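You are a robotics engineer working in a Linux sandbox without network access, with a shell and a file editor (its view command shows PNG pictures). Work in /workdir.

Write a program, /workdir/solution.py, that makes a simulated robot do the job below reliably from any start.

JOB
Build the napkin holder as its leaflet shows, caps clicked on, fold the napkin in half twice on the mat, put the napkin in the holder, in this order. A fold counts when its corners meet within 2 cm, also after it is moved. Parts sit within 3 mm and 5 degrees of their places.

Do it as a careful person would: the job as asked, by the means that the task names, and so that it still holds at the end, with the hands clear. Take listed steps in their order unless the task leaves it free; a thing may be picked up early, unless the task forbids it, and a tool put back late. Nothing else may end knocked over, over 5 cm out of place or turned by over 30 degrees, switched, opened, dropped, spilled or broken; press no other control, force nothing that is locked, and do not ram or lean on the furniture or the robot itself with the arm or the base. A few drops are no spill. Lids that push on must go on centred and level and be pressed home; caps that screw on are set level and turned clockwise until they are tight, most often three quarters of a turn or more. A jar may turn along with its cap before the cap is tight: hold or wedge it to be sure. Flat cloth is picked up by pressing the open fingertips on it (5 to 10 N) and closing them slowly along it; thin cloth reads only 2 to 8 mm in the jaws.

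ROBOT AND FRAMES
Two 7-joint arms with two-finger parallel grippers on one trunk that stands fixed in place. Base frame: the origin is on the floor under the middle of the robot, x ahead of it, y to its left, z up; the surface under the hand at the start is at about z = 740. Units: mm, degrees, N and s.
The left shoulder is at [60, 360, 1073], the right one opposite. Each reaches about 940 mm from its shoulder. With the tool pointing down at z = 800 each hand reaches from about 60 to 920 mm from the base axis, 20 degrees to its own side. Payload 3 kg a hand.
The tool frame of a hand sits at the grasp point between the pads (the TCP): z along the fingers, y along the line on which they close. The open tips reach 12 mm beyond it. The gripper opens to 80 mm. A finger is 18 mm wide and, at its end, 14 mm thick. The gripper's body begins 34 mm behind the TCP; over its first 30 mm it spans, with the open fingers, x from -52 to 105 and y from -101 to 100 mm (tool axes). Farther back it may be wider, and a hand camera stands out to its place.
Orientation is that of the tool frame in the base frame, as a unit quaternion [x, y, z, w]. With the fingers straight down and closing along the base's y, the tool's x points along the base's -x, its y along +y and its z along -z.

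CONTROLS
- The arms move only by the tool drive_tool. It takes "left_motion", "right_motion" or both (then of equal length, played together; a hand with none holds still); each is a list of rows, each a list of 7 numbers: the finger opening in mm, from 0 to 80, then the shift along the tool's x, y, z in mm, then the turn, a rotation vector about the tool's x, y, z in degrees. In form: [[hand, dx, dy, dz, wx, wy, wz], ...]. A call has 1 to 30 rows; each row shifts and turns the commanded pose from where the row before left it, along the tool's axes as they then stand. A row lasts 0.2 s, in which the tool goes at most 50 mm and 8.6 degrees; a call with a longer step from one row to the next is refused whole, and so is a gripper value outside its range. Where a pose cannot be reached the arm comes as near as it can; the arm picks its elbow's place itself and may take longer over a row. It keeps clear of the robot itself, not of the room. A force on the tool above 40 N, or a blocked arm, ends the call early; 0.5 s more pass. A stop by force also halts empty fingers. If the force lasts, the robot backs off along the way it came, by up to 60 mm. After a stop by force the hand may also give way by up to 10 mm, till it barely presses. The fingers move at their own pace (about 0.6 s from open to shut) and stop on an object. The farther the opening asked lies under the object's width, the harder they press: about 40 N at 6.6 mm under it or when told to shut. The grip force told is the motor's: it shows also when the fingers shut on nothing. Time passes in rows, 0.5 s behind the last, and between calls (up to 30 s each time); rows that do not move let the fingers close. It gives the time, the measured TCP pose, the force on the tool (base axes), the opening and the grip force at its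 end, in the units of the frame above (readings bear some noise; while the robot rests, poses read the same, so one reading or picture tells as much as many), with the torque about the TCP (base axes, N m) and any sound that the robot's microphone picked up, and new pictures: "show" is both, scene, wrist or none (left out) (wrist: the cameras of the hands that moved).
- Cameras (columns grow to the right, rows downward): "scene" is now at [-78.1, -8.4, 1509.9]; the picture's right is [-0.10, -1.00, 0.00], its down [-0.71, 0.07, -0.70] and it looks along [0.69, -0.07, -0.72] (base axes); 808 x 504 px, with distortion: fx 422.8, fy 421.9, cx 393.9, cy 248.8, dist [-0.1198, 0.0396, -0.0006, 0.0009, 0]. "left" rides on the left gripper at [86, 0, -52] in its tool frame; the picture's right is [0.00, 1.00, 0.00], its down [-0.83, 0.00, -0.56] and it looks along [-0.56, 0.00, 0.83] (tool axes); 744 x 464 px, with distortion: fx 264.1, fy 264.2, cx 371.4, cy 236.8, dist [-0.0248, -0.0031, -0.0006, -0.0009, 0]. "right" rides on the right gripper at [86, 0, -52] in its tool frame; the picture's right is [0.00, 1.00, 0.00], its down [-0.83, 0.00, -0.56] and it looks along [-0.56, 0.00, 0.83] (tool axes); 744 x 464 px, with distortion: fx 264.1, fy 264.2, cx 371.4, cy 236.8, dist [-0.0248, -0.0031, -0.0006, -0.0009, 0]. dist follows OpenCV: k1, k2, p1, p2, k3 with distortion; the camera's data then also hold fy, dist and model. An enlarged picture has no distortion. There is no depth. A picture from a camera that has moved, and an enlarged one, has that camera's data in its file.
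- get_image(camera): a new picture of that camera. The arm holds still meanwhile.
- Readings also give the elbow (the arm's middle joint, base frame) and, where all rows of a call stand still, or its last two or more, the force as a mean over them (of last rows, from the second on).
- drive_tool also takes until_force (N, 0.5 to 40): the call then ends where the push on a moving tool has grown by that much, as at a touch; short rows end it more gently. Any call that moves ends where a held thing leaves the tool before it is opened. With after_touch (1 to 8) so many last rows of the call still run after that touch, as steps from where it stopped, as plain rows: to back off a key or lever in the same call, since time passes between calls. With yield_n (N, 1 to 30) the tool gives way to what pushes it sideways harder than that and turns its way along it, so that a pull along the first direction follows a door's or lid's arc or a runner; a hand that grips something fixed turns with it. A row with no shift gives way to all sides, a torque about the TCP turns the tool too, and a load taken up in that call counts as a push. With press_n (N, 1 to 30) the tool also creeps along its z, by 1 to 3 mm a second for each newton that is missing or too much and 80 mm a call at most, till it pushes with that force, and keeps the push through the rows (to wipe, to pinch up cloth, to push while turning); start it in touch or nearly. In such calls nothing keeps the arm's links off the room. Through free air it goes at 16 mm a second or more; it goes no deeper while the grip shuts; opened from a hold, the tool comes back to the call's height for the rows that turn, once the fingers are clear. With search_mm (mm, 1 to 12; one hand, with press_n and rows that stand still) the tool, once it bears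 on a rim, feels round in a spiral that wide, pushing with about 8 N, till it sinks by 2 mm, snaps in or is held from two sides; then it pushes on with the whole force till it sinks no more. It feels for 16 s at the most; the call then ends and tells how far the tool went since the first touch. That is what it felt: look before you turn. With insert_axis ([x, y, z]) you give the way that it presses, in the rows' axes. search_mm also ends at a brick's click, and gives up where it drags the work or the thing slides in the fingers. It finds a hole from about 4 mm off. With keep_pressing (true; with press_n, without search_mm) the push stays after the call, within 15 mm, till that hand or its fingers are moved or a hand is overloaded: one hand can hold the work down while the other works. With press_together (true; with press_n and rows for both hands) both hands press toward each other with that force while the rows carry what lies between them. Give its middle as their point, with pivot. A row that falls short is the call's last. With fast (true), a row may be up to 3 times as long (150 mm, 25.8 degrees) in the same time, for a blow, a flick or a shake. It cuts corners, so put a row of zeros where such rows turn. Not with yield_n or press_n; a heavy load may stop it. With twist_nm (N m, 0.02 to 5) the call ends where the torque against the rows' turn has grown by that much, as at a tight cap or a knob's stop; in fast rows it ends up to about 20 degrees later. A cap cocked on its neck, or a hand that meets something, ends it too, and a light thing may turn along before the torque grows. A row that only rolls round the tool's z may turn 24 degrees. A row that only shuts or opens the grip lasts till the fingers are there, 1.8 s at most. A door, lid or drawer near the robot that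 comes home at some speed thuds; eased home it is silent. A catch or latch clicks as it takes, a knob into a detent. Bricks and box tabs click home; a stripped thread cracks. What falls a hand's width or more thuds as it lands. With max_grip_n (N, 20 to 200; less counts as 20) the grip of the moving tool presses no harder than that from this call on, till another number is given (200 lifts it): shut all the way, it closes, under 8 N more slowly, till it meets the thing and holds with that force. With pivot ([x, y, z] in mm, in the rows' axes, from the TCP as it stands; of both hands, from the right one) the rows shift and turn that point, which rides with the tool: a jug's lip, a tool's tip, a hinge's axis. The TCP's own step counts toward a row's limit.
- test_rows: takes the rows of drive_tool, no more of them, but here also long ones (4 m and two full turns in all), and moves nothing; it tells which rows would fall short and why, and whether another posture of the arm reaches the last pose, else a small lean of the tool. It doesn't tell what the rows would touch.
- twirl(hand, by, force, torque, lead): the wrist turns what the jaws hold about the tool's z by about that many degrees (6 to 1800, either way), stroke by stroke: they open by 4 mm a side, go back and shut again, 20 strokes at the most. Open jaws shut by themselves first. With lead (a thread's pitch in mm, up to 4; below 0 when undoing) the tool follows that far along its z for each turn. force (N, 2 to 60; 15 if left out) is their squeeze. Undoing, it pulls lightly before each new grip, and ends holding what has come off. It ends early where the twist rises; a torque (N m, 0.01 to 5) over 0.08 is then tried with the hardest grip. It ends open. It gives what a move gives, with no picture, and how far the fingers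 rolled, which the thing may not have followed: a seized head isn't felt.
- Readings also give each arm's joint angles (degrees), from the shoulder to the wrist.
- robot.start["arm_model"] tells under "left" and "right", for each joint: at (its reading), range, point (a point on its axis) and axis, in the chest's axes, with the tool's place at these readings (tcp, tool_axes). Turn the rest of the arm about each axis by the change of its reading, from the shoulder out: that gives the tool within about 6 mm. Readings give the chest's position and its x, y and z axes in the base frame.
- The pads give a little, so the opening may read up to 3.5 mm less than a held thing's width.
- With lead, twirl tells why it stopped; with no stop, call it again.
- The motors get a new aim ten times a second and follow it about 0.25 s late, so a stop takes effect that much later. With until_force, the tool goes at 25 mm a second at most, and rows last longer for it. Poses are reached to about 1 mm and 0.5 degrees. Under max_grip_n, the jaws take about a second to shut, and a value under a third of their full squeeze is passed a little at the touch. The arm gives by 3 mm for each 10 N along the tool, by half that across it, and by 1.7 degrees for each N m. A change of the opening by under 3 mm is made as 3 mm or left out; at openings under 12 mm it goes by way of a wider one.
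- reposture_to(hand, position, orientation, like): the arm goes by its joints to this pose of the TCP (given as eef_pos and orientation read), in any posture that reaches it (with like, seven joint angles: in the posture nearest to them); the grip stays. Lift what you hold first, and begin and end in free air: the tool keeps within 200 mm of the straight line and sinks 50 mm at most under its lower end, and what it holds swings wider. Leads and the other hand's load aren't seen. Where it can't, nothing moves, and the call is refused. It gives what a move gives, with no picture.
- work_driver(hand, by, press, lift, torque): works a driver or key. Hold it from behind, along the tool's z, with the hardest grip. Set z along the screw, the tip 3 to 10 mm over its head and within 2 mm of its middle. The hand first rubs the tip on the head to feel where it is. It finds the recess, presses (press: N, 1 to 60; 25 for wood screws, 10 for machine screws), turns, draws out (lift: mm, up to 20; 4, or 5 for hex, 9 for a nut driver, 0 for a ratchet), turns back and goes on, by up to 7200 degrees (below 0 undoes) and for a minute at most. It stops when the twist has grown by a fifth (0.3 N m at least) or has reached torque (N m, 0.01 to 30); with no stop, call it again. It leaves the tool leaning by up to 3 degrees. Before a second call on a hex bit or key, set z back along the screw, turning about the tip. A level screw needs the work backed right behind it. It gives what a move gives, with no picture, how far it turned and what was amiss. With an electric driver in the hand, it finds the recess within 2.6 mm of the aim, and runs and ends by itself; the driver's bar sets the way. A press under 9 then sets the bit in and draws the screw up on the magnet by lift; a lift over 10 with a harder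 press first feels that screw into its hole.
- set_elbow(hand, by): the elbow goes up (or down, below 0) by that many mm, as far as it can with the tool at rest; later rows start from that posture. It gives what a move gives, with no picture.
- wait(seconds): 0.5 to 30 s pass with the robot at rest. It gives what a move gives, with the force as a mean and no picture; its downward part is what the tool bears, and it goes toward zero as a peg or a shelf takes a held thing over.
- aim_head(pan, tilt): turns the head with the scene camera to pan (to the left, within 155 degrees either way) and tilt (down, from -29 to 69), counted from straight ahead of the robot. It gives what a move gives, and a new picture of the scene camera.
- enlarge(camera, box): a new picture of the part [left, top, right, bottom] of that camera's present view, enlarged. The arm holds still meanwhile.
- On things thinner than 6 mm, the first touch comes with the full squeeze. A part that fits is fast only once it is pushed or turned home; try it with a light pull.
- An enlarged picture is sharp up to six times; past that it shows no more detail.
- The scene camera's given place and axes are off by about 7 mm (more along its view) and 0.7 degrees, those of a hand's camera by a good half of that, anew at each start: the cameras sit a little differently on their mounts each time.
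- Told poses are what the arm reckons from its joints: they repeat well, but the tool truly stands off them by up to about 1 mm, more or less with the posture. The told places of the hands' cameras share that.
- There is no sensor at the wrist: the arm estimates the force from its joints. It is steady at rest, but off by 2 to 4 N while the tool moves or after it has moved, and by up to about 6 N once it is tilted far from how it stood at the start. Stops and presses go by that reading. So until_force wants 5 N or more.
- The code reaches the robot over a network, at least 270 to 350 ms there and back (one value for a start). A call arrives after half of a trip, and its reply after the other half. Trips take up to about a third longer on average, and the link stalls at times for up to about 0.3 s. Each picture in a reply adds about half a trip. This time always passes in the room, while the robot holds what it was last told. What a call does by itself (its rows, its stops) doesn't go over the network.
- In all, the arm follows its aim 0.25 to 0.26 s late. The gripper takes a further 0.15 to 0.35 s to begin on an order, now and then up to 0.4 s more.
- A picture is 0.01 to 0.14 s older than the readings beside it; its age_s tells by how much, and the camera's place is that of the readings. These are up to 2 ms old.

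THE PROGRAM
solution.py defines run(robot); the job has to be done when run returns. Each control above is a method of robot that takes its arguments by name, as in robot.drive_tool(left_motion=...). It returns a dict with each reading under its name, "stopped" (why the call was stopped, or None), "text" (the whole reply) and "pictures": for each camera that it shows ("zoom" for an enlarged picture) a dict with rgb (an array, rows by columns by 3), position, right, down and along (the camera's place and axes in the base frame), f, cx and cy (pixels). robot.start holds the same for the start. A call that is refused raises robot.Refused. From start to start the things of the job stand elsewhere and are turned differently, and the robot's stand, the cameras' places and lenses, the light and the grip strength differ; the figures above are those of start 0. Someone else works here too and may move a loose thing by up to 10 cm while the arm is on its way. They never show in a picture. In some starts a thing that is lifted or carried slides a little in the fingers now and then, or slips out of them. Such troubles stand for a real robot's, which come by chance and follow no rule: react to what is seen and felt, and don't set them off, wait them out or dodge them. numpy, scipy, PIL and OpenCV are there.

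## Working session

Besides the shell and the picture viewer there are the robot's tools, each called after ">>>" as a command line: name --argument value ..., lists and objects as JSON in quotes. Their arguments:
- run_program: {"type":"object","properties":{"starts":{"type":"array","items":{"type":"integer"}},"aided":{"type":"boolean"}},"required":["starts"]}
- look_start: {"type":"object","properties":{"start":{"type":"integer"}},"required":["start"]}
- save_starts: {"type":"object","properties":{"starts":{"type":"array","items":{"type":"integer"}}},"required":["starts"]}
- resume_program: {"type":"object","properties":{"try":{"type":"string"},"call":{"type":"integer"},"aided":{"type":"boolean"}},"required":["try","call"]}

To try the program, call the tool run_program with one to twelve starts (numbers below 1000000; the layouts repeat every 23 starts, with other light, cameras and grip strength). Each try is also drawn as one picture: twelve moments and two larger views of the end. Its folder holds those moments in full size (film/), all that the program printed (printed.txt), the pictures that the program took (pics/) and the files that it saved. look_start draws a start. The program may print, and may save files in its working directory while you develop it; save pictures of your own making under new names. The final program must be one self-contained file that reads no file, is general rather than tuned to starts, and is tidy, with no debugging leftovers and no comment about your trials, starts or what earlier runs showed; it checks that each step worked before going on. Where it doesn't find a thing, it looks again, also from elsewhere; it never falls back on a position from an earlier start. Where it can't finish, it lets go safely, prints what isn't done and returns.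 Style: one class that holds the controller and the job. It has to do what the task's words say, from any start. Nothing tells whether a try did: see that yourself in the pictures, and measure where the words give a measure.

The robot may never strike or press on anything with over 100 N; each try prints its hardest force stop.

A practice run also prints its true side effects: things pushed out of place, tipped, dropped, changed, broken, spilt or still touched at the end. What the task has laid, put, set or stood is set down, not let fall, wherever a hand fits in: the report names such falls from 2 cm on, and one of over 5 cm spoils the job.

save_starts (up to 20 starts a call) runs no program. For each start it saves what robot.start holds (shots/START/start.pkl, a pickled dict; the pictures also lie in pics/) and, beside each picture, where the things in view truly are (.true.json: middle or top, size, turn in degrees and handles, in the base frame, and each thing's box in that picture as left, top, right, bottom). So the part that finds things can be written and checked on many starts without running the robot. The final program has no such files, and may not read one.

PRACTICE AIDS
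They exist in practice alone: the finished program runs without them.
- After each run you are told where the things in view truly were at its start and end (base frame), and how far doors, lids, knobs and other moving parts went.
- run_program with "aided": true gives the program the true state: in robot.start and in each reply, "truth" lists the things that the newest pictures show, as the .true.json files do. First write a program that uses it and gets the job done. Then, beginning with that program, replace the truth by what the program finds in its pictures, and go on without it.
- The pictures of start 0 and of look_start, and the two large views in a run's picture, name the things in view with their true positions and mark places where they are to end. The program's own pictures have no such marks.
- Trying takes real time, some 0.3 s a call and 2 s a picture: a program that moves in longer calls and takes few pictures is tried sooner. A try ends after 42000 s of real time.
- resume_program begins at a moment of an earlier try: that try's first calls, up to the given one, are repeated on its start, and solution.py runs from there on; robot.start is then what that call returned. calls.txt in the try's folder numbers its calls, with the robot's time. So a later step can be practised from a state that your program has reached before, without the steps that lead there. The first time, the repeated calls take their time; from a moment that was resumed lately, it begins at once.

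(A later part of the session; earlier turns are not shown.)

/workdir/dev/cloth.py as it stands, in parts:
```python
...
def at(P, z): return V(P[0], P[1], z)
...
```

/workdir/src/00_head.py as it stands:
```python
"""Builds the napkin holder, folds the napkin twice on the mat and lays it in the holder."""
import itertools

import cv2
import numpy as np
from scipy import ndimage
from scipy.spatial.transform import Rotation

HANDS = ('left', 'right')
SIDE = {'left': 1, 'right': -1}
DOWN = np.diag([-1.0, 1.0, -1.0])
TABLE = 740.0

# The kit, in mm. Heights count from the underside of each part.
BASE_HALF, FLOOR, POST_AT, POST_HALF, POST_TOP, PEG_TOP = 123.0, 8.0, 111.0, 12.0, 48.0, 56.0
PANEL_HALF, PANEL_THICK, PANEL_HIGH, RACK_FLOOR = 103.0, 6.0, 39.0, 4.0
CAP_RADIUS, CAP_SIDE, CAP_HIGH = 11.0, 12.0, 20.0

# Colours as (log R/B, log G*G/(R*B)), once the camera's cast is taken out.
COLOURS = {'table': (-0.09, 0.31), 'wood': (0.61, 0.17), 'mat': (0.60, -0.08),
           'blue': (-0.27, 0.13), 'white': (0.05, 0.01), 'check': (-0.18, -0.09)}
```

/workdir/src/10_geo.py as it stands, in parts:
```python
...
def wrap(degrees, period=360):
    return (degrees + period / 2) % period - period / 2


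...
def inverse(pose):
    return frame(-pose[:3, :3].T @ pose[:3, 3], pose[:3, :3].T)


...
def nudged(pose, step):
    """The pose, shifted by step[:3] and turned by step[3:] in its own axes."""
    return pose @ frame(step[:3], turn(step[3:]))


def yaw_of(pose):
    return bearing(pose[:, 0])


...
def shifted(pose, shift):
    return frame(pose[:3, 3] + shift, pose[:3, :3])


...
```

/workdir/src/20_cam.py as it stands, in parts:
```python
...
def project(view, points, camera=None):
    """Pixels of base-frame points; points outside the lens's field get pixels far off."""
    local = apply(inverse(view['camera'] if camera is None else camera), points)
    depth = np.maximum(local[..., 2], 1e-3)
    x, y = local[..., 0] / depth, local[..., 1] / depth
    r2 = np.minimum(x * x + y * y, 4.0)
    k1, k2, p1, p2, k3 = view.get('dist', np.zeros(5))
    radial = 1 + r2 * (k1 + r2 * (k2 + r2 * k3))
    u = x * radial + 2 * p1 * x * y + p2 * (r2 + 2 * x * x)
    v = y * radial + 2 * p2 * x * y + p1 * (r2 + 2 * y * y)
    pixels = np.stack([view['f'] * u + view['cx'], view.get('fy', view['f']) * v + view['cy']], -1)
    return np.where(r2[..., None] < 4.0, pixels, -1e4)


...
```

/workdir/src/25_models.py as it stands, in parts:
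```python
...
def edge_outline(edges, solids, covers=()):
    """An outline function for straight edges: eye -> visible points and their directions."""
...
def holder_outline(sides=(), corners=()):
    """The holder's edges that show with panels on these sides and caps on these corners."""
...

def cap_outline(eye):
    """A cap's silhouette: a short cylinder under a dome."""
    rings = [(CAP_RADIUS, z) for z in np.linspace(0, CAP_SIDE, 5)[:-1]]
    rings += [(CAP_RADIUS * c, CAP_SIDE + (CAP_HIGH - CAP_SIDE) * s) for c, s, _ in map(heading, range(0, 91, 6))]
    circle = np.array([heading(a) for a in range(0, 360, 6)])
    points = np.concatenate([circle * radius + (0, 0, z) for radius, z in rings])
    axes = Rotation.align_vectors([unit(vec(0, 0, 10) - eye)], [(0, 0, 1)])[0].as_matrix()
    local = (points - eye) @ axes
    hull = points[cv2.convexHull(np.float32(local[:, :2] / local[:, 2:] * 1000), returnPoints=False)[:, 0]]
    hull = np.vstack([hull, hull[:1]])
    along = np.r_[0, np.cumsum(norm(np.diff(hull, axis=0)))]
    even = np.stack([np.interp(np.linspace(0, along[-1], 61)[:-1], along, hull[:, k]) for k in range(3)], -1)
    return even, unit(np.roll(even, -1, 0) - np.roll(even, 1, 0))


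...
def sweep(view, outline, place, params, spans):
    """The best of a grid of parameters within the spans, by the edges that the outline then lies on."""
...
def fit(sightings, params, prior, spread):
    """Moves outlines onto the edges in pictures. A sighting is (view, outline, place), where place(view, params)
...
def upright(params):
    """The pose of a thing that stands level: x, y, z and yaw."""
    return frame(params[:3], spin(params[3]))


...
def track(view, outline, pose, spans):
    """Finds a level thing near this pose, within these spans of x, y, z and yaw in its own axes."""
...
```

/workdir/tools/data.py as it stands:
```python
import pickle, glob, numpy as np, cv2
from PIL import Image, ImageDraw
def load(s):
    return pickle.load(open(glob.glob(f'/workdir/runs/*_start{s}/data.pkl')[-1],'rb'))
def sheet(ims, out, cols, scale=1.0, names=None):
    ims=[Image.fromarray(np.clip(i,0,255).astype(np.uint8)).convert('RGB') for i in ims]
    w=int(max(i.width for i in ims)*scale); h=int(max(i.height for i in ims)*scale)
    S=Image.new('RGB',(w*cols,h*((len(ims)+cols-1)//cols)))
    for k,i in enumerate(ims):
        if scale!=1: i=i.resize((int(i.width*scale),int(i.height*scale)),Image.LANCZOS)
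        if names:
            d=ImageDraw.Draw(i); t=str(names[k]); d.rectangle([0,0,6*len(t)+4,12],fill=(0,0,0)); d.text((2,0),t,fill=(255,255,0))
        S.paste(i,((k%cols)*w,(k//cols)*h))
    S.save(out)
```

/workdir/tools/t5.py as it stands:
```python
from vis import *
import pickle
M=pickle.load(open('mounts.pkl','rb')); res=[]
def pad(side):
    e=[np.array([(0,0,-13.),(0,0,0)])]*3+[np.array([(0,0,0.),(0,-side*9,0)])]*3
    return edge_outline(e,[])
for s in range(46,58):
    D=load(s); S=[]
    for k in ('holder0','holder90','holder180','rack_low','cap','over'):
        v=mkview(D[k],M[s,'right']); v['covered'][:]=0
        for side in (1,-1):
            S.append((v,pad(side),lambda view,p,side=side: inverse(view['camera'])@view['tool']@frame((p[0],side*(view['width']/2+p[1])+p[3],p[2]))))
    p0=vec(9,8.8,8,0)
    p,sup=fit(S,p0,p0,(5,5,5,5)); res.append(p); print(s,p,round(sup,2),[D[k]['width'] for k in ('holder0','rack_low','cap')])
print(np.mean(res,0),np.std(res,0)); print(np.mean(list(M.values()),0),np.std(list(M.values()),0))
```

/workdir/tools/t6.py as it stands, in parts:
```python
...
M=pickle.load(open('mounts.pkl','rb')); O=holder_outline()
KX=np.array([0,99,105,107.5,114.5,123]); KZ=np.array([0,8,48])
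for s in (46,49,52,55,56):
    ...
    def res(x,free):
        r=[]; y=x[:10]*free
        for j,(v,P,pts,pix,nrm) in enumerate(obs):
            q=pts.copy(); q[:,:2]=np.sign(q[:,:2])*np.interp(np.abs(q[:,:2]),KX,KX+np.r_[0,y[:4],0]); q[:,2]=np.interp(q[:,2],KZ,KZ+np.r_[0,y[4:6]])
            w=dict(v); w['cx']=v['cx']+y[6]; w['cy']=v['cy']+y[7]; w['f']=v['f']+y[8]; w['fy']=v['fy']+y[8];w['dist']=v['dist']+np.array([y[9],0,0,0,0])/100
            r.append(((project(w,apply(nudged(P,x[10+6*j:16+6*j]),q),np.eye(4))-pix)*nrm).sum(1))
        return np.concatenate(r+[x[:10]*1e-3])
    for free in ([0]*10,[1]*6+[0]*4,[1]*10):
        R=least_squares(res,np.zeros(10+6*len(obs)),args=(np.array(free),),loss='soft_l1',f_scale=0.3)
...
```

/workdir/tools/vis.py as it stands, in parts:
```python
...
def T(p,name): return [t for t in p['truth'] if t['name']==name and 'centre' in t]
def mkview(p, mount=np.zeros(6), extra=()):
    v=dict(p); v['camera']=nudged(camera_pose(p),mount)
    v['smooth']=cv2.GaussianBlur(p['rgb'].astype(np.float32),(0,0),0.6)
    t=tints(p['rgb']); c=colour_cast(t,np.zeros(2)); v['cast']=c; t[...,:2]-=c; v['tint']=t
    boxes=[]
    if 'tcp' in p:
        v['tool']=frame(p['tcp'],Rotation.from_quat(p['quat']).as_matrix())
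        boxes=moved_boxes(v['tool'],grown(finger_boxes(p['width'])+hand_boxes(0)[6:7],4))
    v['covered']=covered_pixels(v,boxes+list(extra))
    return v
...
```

View /workdir/v/a.png

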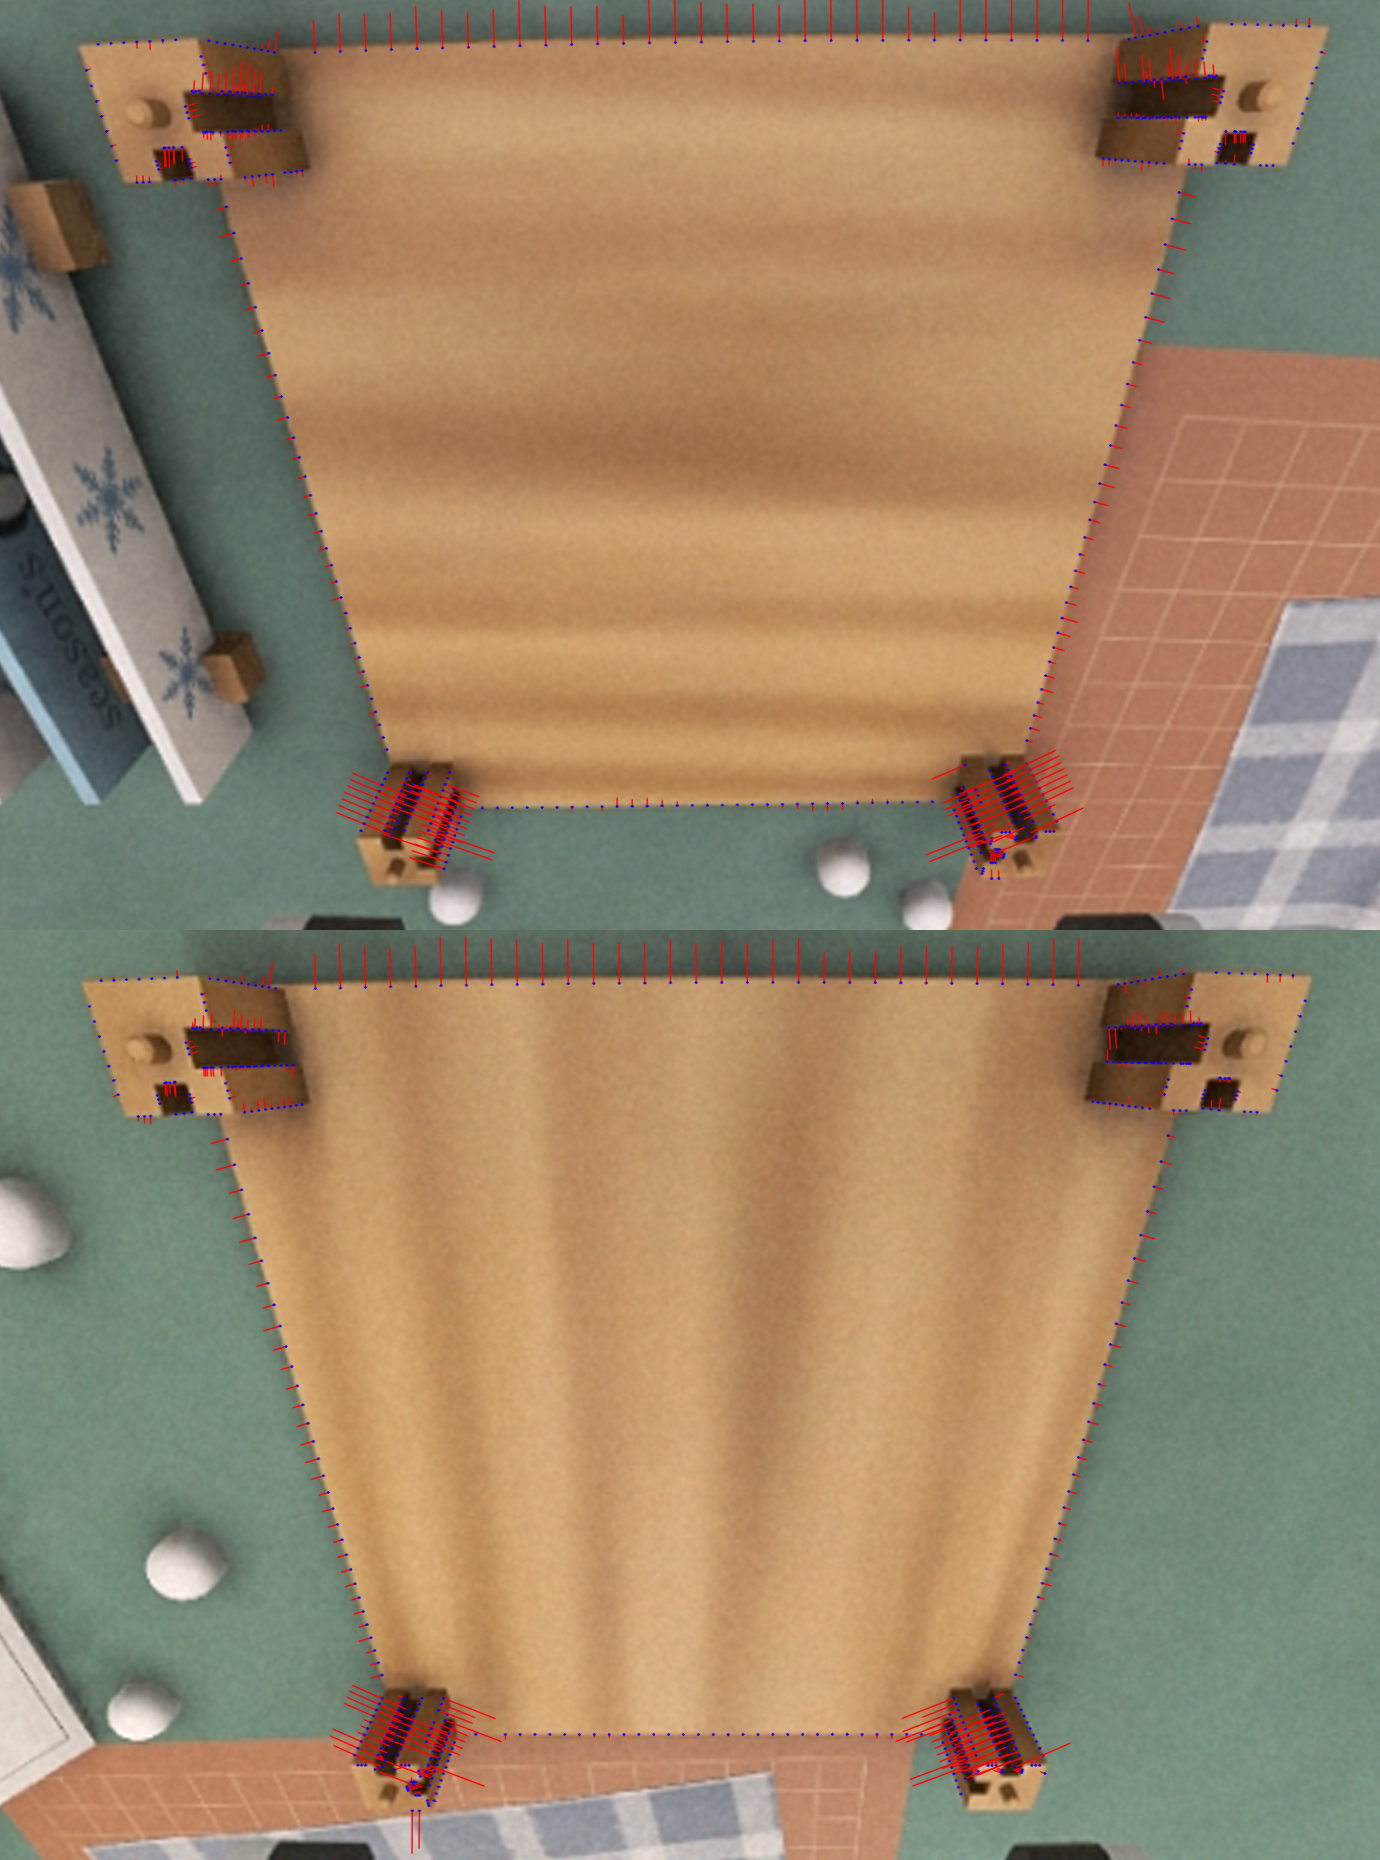

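```bash
cd /workdir && python3 - <<'E'
s=open('src/00_head.py').read()
s=s.replace("123.0, 8.0, 111.0, 12.0","123.0, 8.0, 110.0, 12.0")
open('src/00_head.py','w').write(s)
s=open('src/20_cam.py').read()
s=s.replace("view.get('fy', view['f']) * v + view['cy']], -1)","view.get('fy', view['f']) * v + view['cy']], -1) - 0.5")
open('src/20_cam.py','w').write(s)
E
cd tools; python3 t2.py | tail -8; sed -i 's/KX=np.array(\[0,99,105,107.5,114.5,123\])/KX=np.array([0,98,104,106.5,113.5,122,123])/; s/^        D\[k\]\[.cx.\]-=.5.*$//; s/np.r_\[0,y\[:4\],0\]/np.r_[0,y[:4],y[9],0]/; s/np.array(\[y\[9\],0,0,0,0\])/np.zeros(5)/; s/np.r_\[0,y\[4:6\]\]/np.r_[0,0,y[5]]/; s/\[1\]\*6+\[0\]\*4/[1]*6+[0]*3+[1]/' t6.py; python3 t6.py; python3 t5.py | tail -2
```

```text
54 r holder [-0.39 -1.1  -0.04  0.24] mount [-0.7   2.04 -6.65 -0.06  0.07  0.07] sup [0.92 0.95 0.94] res [0.04 0.03 0.16 0.09 0.09 0.02]
54 l holder [-0.35 -1.81  0.    0.59] mount [ 3.65  2.55  2.49 -0.03 -0.18 -0.24] sup [0.91 0.93] res [0.04 0.   0.05 0.1  0.09 0.  ]
55 r holder [ 0.57 -0.4   0.01 -0.35] mount [ 2.05  2.5   3.9  -0.18  0.36  0.18] sup [0.91 0.93 0.93] res [0.1  0.15 0.17 0.04 0.02 0.02]
55 l holder [-0.03 -1.61 -0.02 -0.09] mount [-0.64  2.85 -3.19  0.44  0.17  0.15] sup [0.92 0.92] res [0.   0.01 0.24 0.08 0.09 0.  ]
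56 r holder [ 0.76 -0.22  0.01  0.19] mount [-4.27 -0.46  2.32 -0.13 -0.11  0.07] sup [0.93 0.95 0.95] res [0.07 0.08 0.31 0.11 0.04 0.02]
56 l holder [ 0.8  -0.33  0.01  0.86] mount [ 1.01  2.85  3.73 -0.05 -0.35 -0.28] sup [0.95 0.93] res [0.03 0.02 0.18 0.04 0.04 0.02]
57 r holder [0.17 0.86 0.01 0.13] mount [ 0.2  -0.71  1.    0.34 -0.22 -0.15] sup [0.95 0.94 0.93] res [0.22 0.27 0.33 0.15 0.07 0.  ]
57 l holder [-0.44  0.7  -0.02  0.2 ] mount [ 1.36  4.03 -2.07 -0.23 -0.19 -0.16] sup [0.93 0.92] res [0.02 0.   0.04 0.06 0.05 0.  ]
46 [0. 0. 0. 0. 0. 0. 0. 0. 0. 0.] rms 0.4444 med 0.207 2169
46 [ 0.25 -0.15  0.27  0.18 -0.    0.14 -0.    0.    0.    0.08] rms 0.4033 med 0.141 2169
46 [ 0.26 -0.14  0.28  0.19 -0.    0.2  -0.13  0.65  0.2   0.09] rms 0.3992 med 0.146 2169
49 [0. 0. 0. 0. 0. 0. 0. 0. 0. 0.] rms 0.4752 med 0.192 2076
49 [ 0.27  0.03  0.2   0.28  0.    0.3   0.   -0.   -0.    0.12] rms 0.4503 med 0.125 2076
49 [ 0.34  0.11  0.27  0.35  0.    0.4  -0.11  1.64  1.25  0.19] rms 0.4386 med 0.126 2076
52 [0. 0. 0. 0. 0. 0. 0. 0. 0. 0.] rms 0.4691 med 0.167 2172
52 [ 0.26 -0.01  0.2   0.18  0.    0.18  0.    0.   -0.    0.1 ] rms 0.4499 med 0.108 2172
52 [ 0.28  0.01  0.22  0.2   0.    0.31 -0.06  1.14  0.6   0.12] rms 0.4407 med 0.110 2172
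55 [0. 0. 0. 0. 0. 0. 0. 0. 0. 0.] rms 0.4892 med 0.181 2100
55 [ 0.21 -0.    0.17  0.18  0.    0.32  0.    0.   -0.    0.08] rms 0.4735 med 0.122 2100
55 [ 0.22  0.01  0.19  0.19 -0.    0.36 -0.09  0.76  0.06  0.09] rms 0.4649 med 0.122 2100
56 [0. 0. 0. 0. 0. 0. 0. 0. 0. 0.] rms 0.4927 med 0.198 2267
56 [ 0.31  0.02  0.22  0.3  -0.    0.18 -0.   -0.    0.    0.15] rms 0.4609 med 0.129 2267
56 [ 0.39  0.11  0.29  0.39  0.    0.37 -0.07  1.85  1.74  0.24] rms 0.4495 med 0.130 2267
[8.86 9.29 9.19 0.01] [0.65 0.3  0.57 0.21]
[ 0.23  0.49 -0.25  0.06 -0.07 -0.06] [1.9  2.11 4.08 0.24 0.17 0.13]
```

```bash
cd /workdir && sed -i 's/123.0, 8.0, 110.0, 12.0/123.0, 8.0, 110.1, 12.0/' src/00_head.py && python3 - <<'E'
s=open('src/25_models.py').read()
s=s.replace('''def cap_outline(eye):''','''def pad_outline(opening):
    """The tip and the back of the dark pads, on the camera's side of the fingers."""
    edges = []
    for side in (1, -1):
        corner = vec(8.9, side * (opening / 2 + 9.3), 9.2)
        edges += [np.array([corner, corner - (0, 0, 14)]), np.array([corner, corner - (0, side * 9, 0)])] * 6
    return edge_outline(edges, [])


def cap_outline(eye):''')
s+='''

def calibrate(views, holder, outline):
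    """Where a hand's camera truly sits, from views of the holder that also show the pads.
    Returns the correction to the camera's pose, the holder's pose and the support."""
    def on_holder(view, params):
        return inverse(nudged(view['camera'], params[:6])) @ holder @ upright(params[6:])

    def on_tool(view, params):
        return inverse(nudged(view['camera'], params[:6])) @ view['tool']

    first = views[0]
    holder, _ = track(first, outline, holder, (20, 20, 16, 4))
    to_camera = first['camera'][:3, :3].T
    lift = vec(0, 0, TABLE - holder[2, 3])
    bare = [dict(view, covered=view['covered'] * 0) for view in views]
    level = sweep(bare[0], pad_outline(first['opening']),
                  lambda view, xy: on_tool(view, np.r_[to_camera @ (lift + at(xy, 0)), 0, 0, 0]), np.zeros(2), vec(9, 9))
    holder = shifted(holder, lift + at(level, 0))
    params = np.r_[to_camera @ (lift + at(level, 0)), np.zeros(7)]
    spread = (4, 4, 8, 0.5, 0.5, 0.5, 20, 20, 2, 5)
    for count in sorted({1, len(views)}):
        sightings = [(view, outline, on_holder) for view in views[:count]]
        sightings += [(view, pad_outline(view['opening']), on_tool) for view in bare[:count]]
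        params, support = fit(sightings, params, np.zeros(10), spread)
    return params[:6], holder @ upright(params[6:]), support
'''
open('src/25_models.py','w').write(s)
s=open('tools/vis.py').read()
s=s.replace("        v['tool']=","        v['opening']=p['width']; v['tool']=")
open('tools/vis.py','w').write(s)
E
cd tools && cat > t8.py <<'E'
from vis import *
import pickle
O=holder_outline(); M={}
for s in range(46,58):
    D=load(s); H=T(D['scene'],'holder')[0]; p0=vec(*H['centre'][:2],740,H['yaw'])
    for h,keys in (('right',['holder0','holder90','holder180']),('left',['lholder0','lholder-90'])):
        V=[mkview(D[k]) for k in keys]
        m,pose,sup=calibrate(V[:1],upright(p0+vec(7,-9,0,1.5)),O)
        m2,pose2,sup2=calibrate(V[:2],upright(p0+vec(7,-9,0,1.5)),O)
        M[s,h]=m; out=[]
        for k in keys+(['rack_low'] if h=='right' else []):
            P,su=track(mkview(D[k],m),O,pose,(4,4,3,1)); out.append(np.r_[P[:3,3]-p0[:3],wrap(yaw_of(P)-p0[3])])
        print(s,h[0],'m',m.round(1),'d',(m2-m).round(1),'%.2f %.2f'%(sup,sup2),*[o.round(1) for o in out])
pickle.dump(M,open('mounts.pkl','wb'))
E
python3 t8.py
```

```text
46 r m [ 1.8 -0.1  3.1 -0.3 -0.  -0. ] d [-0.1  0.  -0.1 -0.   0.  -0.1] 0.91 0.91 [-0.1 -0.  -0.  -0.3] [-0.1 -0.1 -0.2 -0.3] [-0.  -0.4 -0.2 -0.3] [ 0.5 -0.   0.2 -0.3]
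46 l m [ 0.9 -1.6  2.8  0.1 -0.2 -0.3] d [ 0.5  0.2 -0.1  0.1 -0.3  0.1] 0.95 0.28 [ 0.7  0.5 -0.3 -0.1] [ 1.  -0.7 -0.3 -0.1]
47 r m [ 0.7 -3.2  6.3  0.  -0.1  0.2] d [-0.4 -0.1  0.  -0.1  0.1 -0.2] 0.92 0.83 [ 0.  -0.6 -0.   0.1] [ 0.4 -0.9 -0.3  0.1] [ 0.7 -0.1 -0.3  0. ] [ 0.2 -0.1  0.3  0.1]
47 l m [-0.9  2.1 -4.3  0.1 -0.1 -0.4] d [-0.3 -0.1  0.5 -0.2  0.2 -0.1] 0.92 0.00 [ 0.1 -0.2 -0.1  0.3] [ 0.2  1.2 -0.3  0.4]
48 r m [ 0.6  3.8 -3.7  0.7  0.   0.1] d [-0.3  0.  -0.   0.   0.2 -0. ] 0.92 0.44 [ 0.4  1.1 -0.3  0.1] [ 0.8  1.7 -0.   0.1] [0.4 2.  0.2 0.1] [ 0.1  3.  -0.6  0.2]
48 l m [-2.6  1.8  0.2  0.4 -0.1  0.1] d [-1.2 -0.1  0.1 -0.1  0.6 -0.1] 0.92 0.06 [ 0.6  0.1 -0.2  0. ] [-0.8  2.   0.  -0. ]
49 r m [ 1.7 -0.4  0.  -0.2 -0.5  0.1] d [ 0.   0.2 -0.2  0.  -0.1 -0.1] 0.96 0.72 [-0.3  0.3 -0.  -0.4] [-0.8  0.   0.1 -0.4] [-0.5 -0.5  0.2 -0.4] [ 0.4  0.6  0.1 -0.2]
49 l m [-4.4 -0.1  1.5 -0.2  0.1 -0.1] d [ 0.3  0.2 -0.5  0.2 -0.2  0.1] 0.95 0.00 [ 0.4 -1.1 -0.2 -0.3] [ 0.1 -2.5  0.  -0.3]
50 r m [ 1.4 -0.2 -4.6  0.4 -0.1 -0. ] d [ 0.2 -0.4  0.2 -0.2 -0.1  0. ] 0.94 0.28 [ 0.2  0.2 -0.2  0.1] [ 0.6 -0.9 -1.1  0.1] [ 1.2 -0.  -0.8 -0. ] [ 0.7  0.6 -1.1  0.2]
50 l m [ 1.2 -1.7  1.5  0.2 -0.   0.3] d [-0.6 -0.2  0.1 -0.1  0.3 -0.1] 0.94 0.28 [ 0.4 -0.3  0.4 -0.1] [3.3 1.  1.6 0.2]
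51 r m [ 0.9 -1.5  0.9  0.1 -0.3 -0.4] d [0.1 0.1 0.5 0.  0.1 0.2] 0.92 0.72 [-0.4  0.  -0.1  0.2] [ 0.9  0.8 -0.2  0. ] [-0.6  1.7 -0.4  0. ] [-0.6 -0.3 -0.  -0.1]
51 l m [ 0.4 -2.4  4.4  0.2 -0.1  0.1] d [-1.3 -0.  -0.1  0.   0.6 -0.2] 0.92 0.00 [0.6 0.6 0.3 0.2] [-1.2  1.7 -0.2  0.2]
52 r m [1.2 1.6 1.1 0.  0.2 0.1] d [-0.3  0.1 -0.2  0.1  0.1 -0. ] 0.93 0.44 [ 0.4 -0.3 -0.4 -0.3] [ 0.4  0.4 -0.7 -0.3] [-0.4  0.1 -0.4 -0.3] [ 0.3  0.3 -0.2 -0.3]
52 l m [ 0.4  0.  -2.9  0.2  0.  -0.2] d [-0.2 -0.1  0.5 -0.1  0.   0. ] 0.91 0.00 [ 0.1  0.1 -0.5 -0.2] [ 0.9  1.  -0.3 -0.1]
53 r m [ -2.8  -0.6 -11.2  -0.   -0.2   0.2] d [-0.4 -0.1 -0.7  0.   0.  -0. ] 0.93 0.72 [ 0.7  0.2 -0.2  0.2] [-0.2  0.5 -0.5  0.2] [-0.  -0.8 -0.6  0.2] [1.5 0.8 0.  0.3]
53 l m [-0.3 -1.7 -3.5  0.1  0.  -0.4] d [ 1.4 -0.2 -1.2  0.1 -0.4  0.1] 0.94 0.28 [ 0.1  0.5 -0.3  0.3] [-0.5 -1.4 -0.2  0.3]
54 r m [-0.5  2.4 -5.9  0.   0.2 -0.1] d [-0.3 -0.3 -0.9 -0.1 -0.1 -0. ] 0.92 0.72 [ 0.1 -0.4 -0.6  0.5] [-1.1 -0.6 -0.8  0.4] [-0.9 -1.9 -1.   0.4] [ 0.4 -0.3 -0.3  0.5]
54 l m [ 4.9  3.1  2.6 -0.  -0.2 -0. ] d [ 1.1  0.2 -0.1  0.1 -0.6  0.1] 0.92 0.28 [ 0.2 -0.4  0.2  0.4] [ 1.1 -2.4  0.1  0.4]
55 r m [ 2.8  2.6  4.7 -0.1  0.2  0.3] d [-0.3 -0.1 -0.6  0.  -0.  -0. ] 0.91 0.67 [ 1.  -0.1 -0.8 -0.5] [ 0.   0.1 -0.7 -0.5] [ 0.2 -0.7 -1.  -0.6] [ 1.9  0.3 -0.6 -0.5]
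55 l m [ 0.6  3.8 -3.9  0.4  0.1  0.4] d [ 1.   0.1 -0.1  0.1 -0.5  0.1] 0.92 0.00 [ 0.3 -0.3  1.1 -0.3] [ 1.3 -2.   0.7 -0.3]
56 r m [-3.6 -0.2  2.1 -0.  -0.2  0.2] d [ 0.2 -0.   0.  -0.  -0.1  0. ] 0.93 0.61 [0.5 0.1 0.3 0. ] [ 0.4 -0.4 -0.2  0. ] [ 1.1 -0.6 -0.3  0. ] [0.8 0.7 0.4 0. ]
56 l m [ 2.5  2.   3.6 -0.  -0.7  0.3] d [ 0.2 -0.2  0.3 -0.2 -0.2  0. ] 0.95 0.33 [-0.1  0.  -0.8  0.2] [ 1.2  0.6 -0.4  0.2]
57 r m [ 0.5 -0.4  1.2  0.5 -0.4  0. ] d [-0.1 -0.1 -0.2 -0.  -0.   0. ] 0.96 0.94 [ 0.3  0.6 -0.  -0.1] [ 0.2  0.6 -0.6 -0.1] [ 0.2  1.2 -0.7 -0.1] [ 0.5  1.3  0.2 -0.1]
57 l m [ 0.7  4.3 -2.3 -0.2 -0.3  0.1] d [-0.3 -0.1 -0.3 -0.   0.2 -0.1] 0.93 0.33 [-0.   0.   0.1 -0. ] [-1.1  0.3  0.1 -0.1]
```

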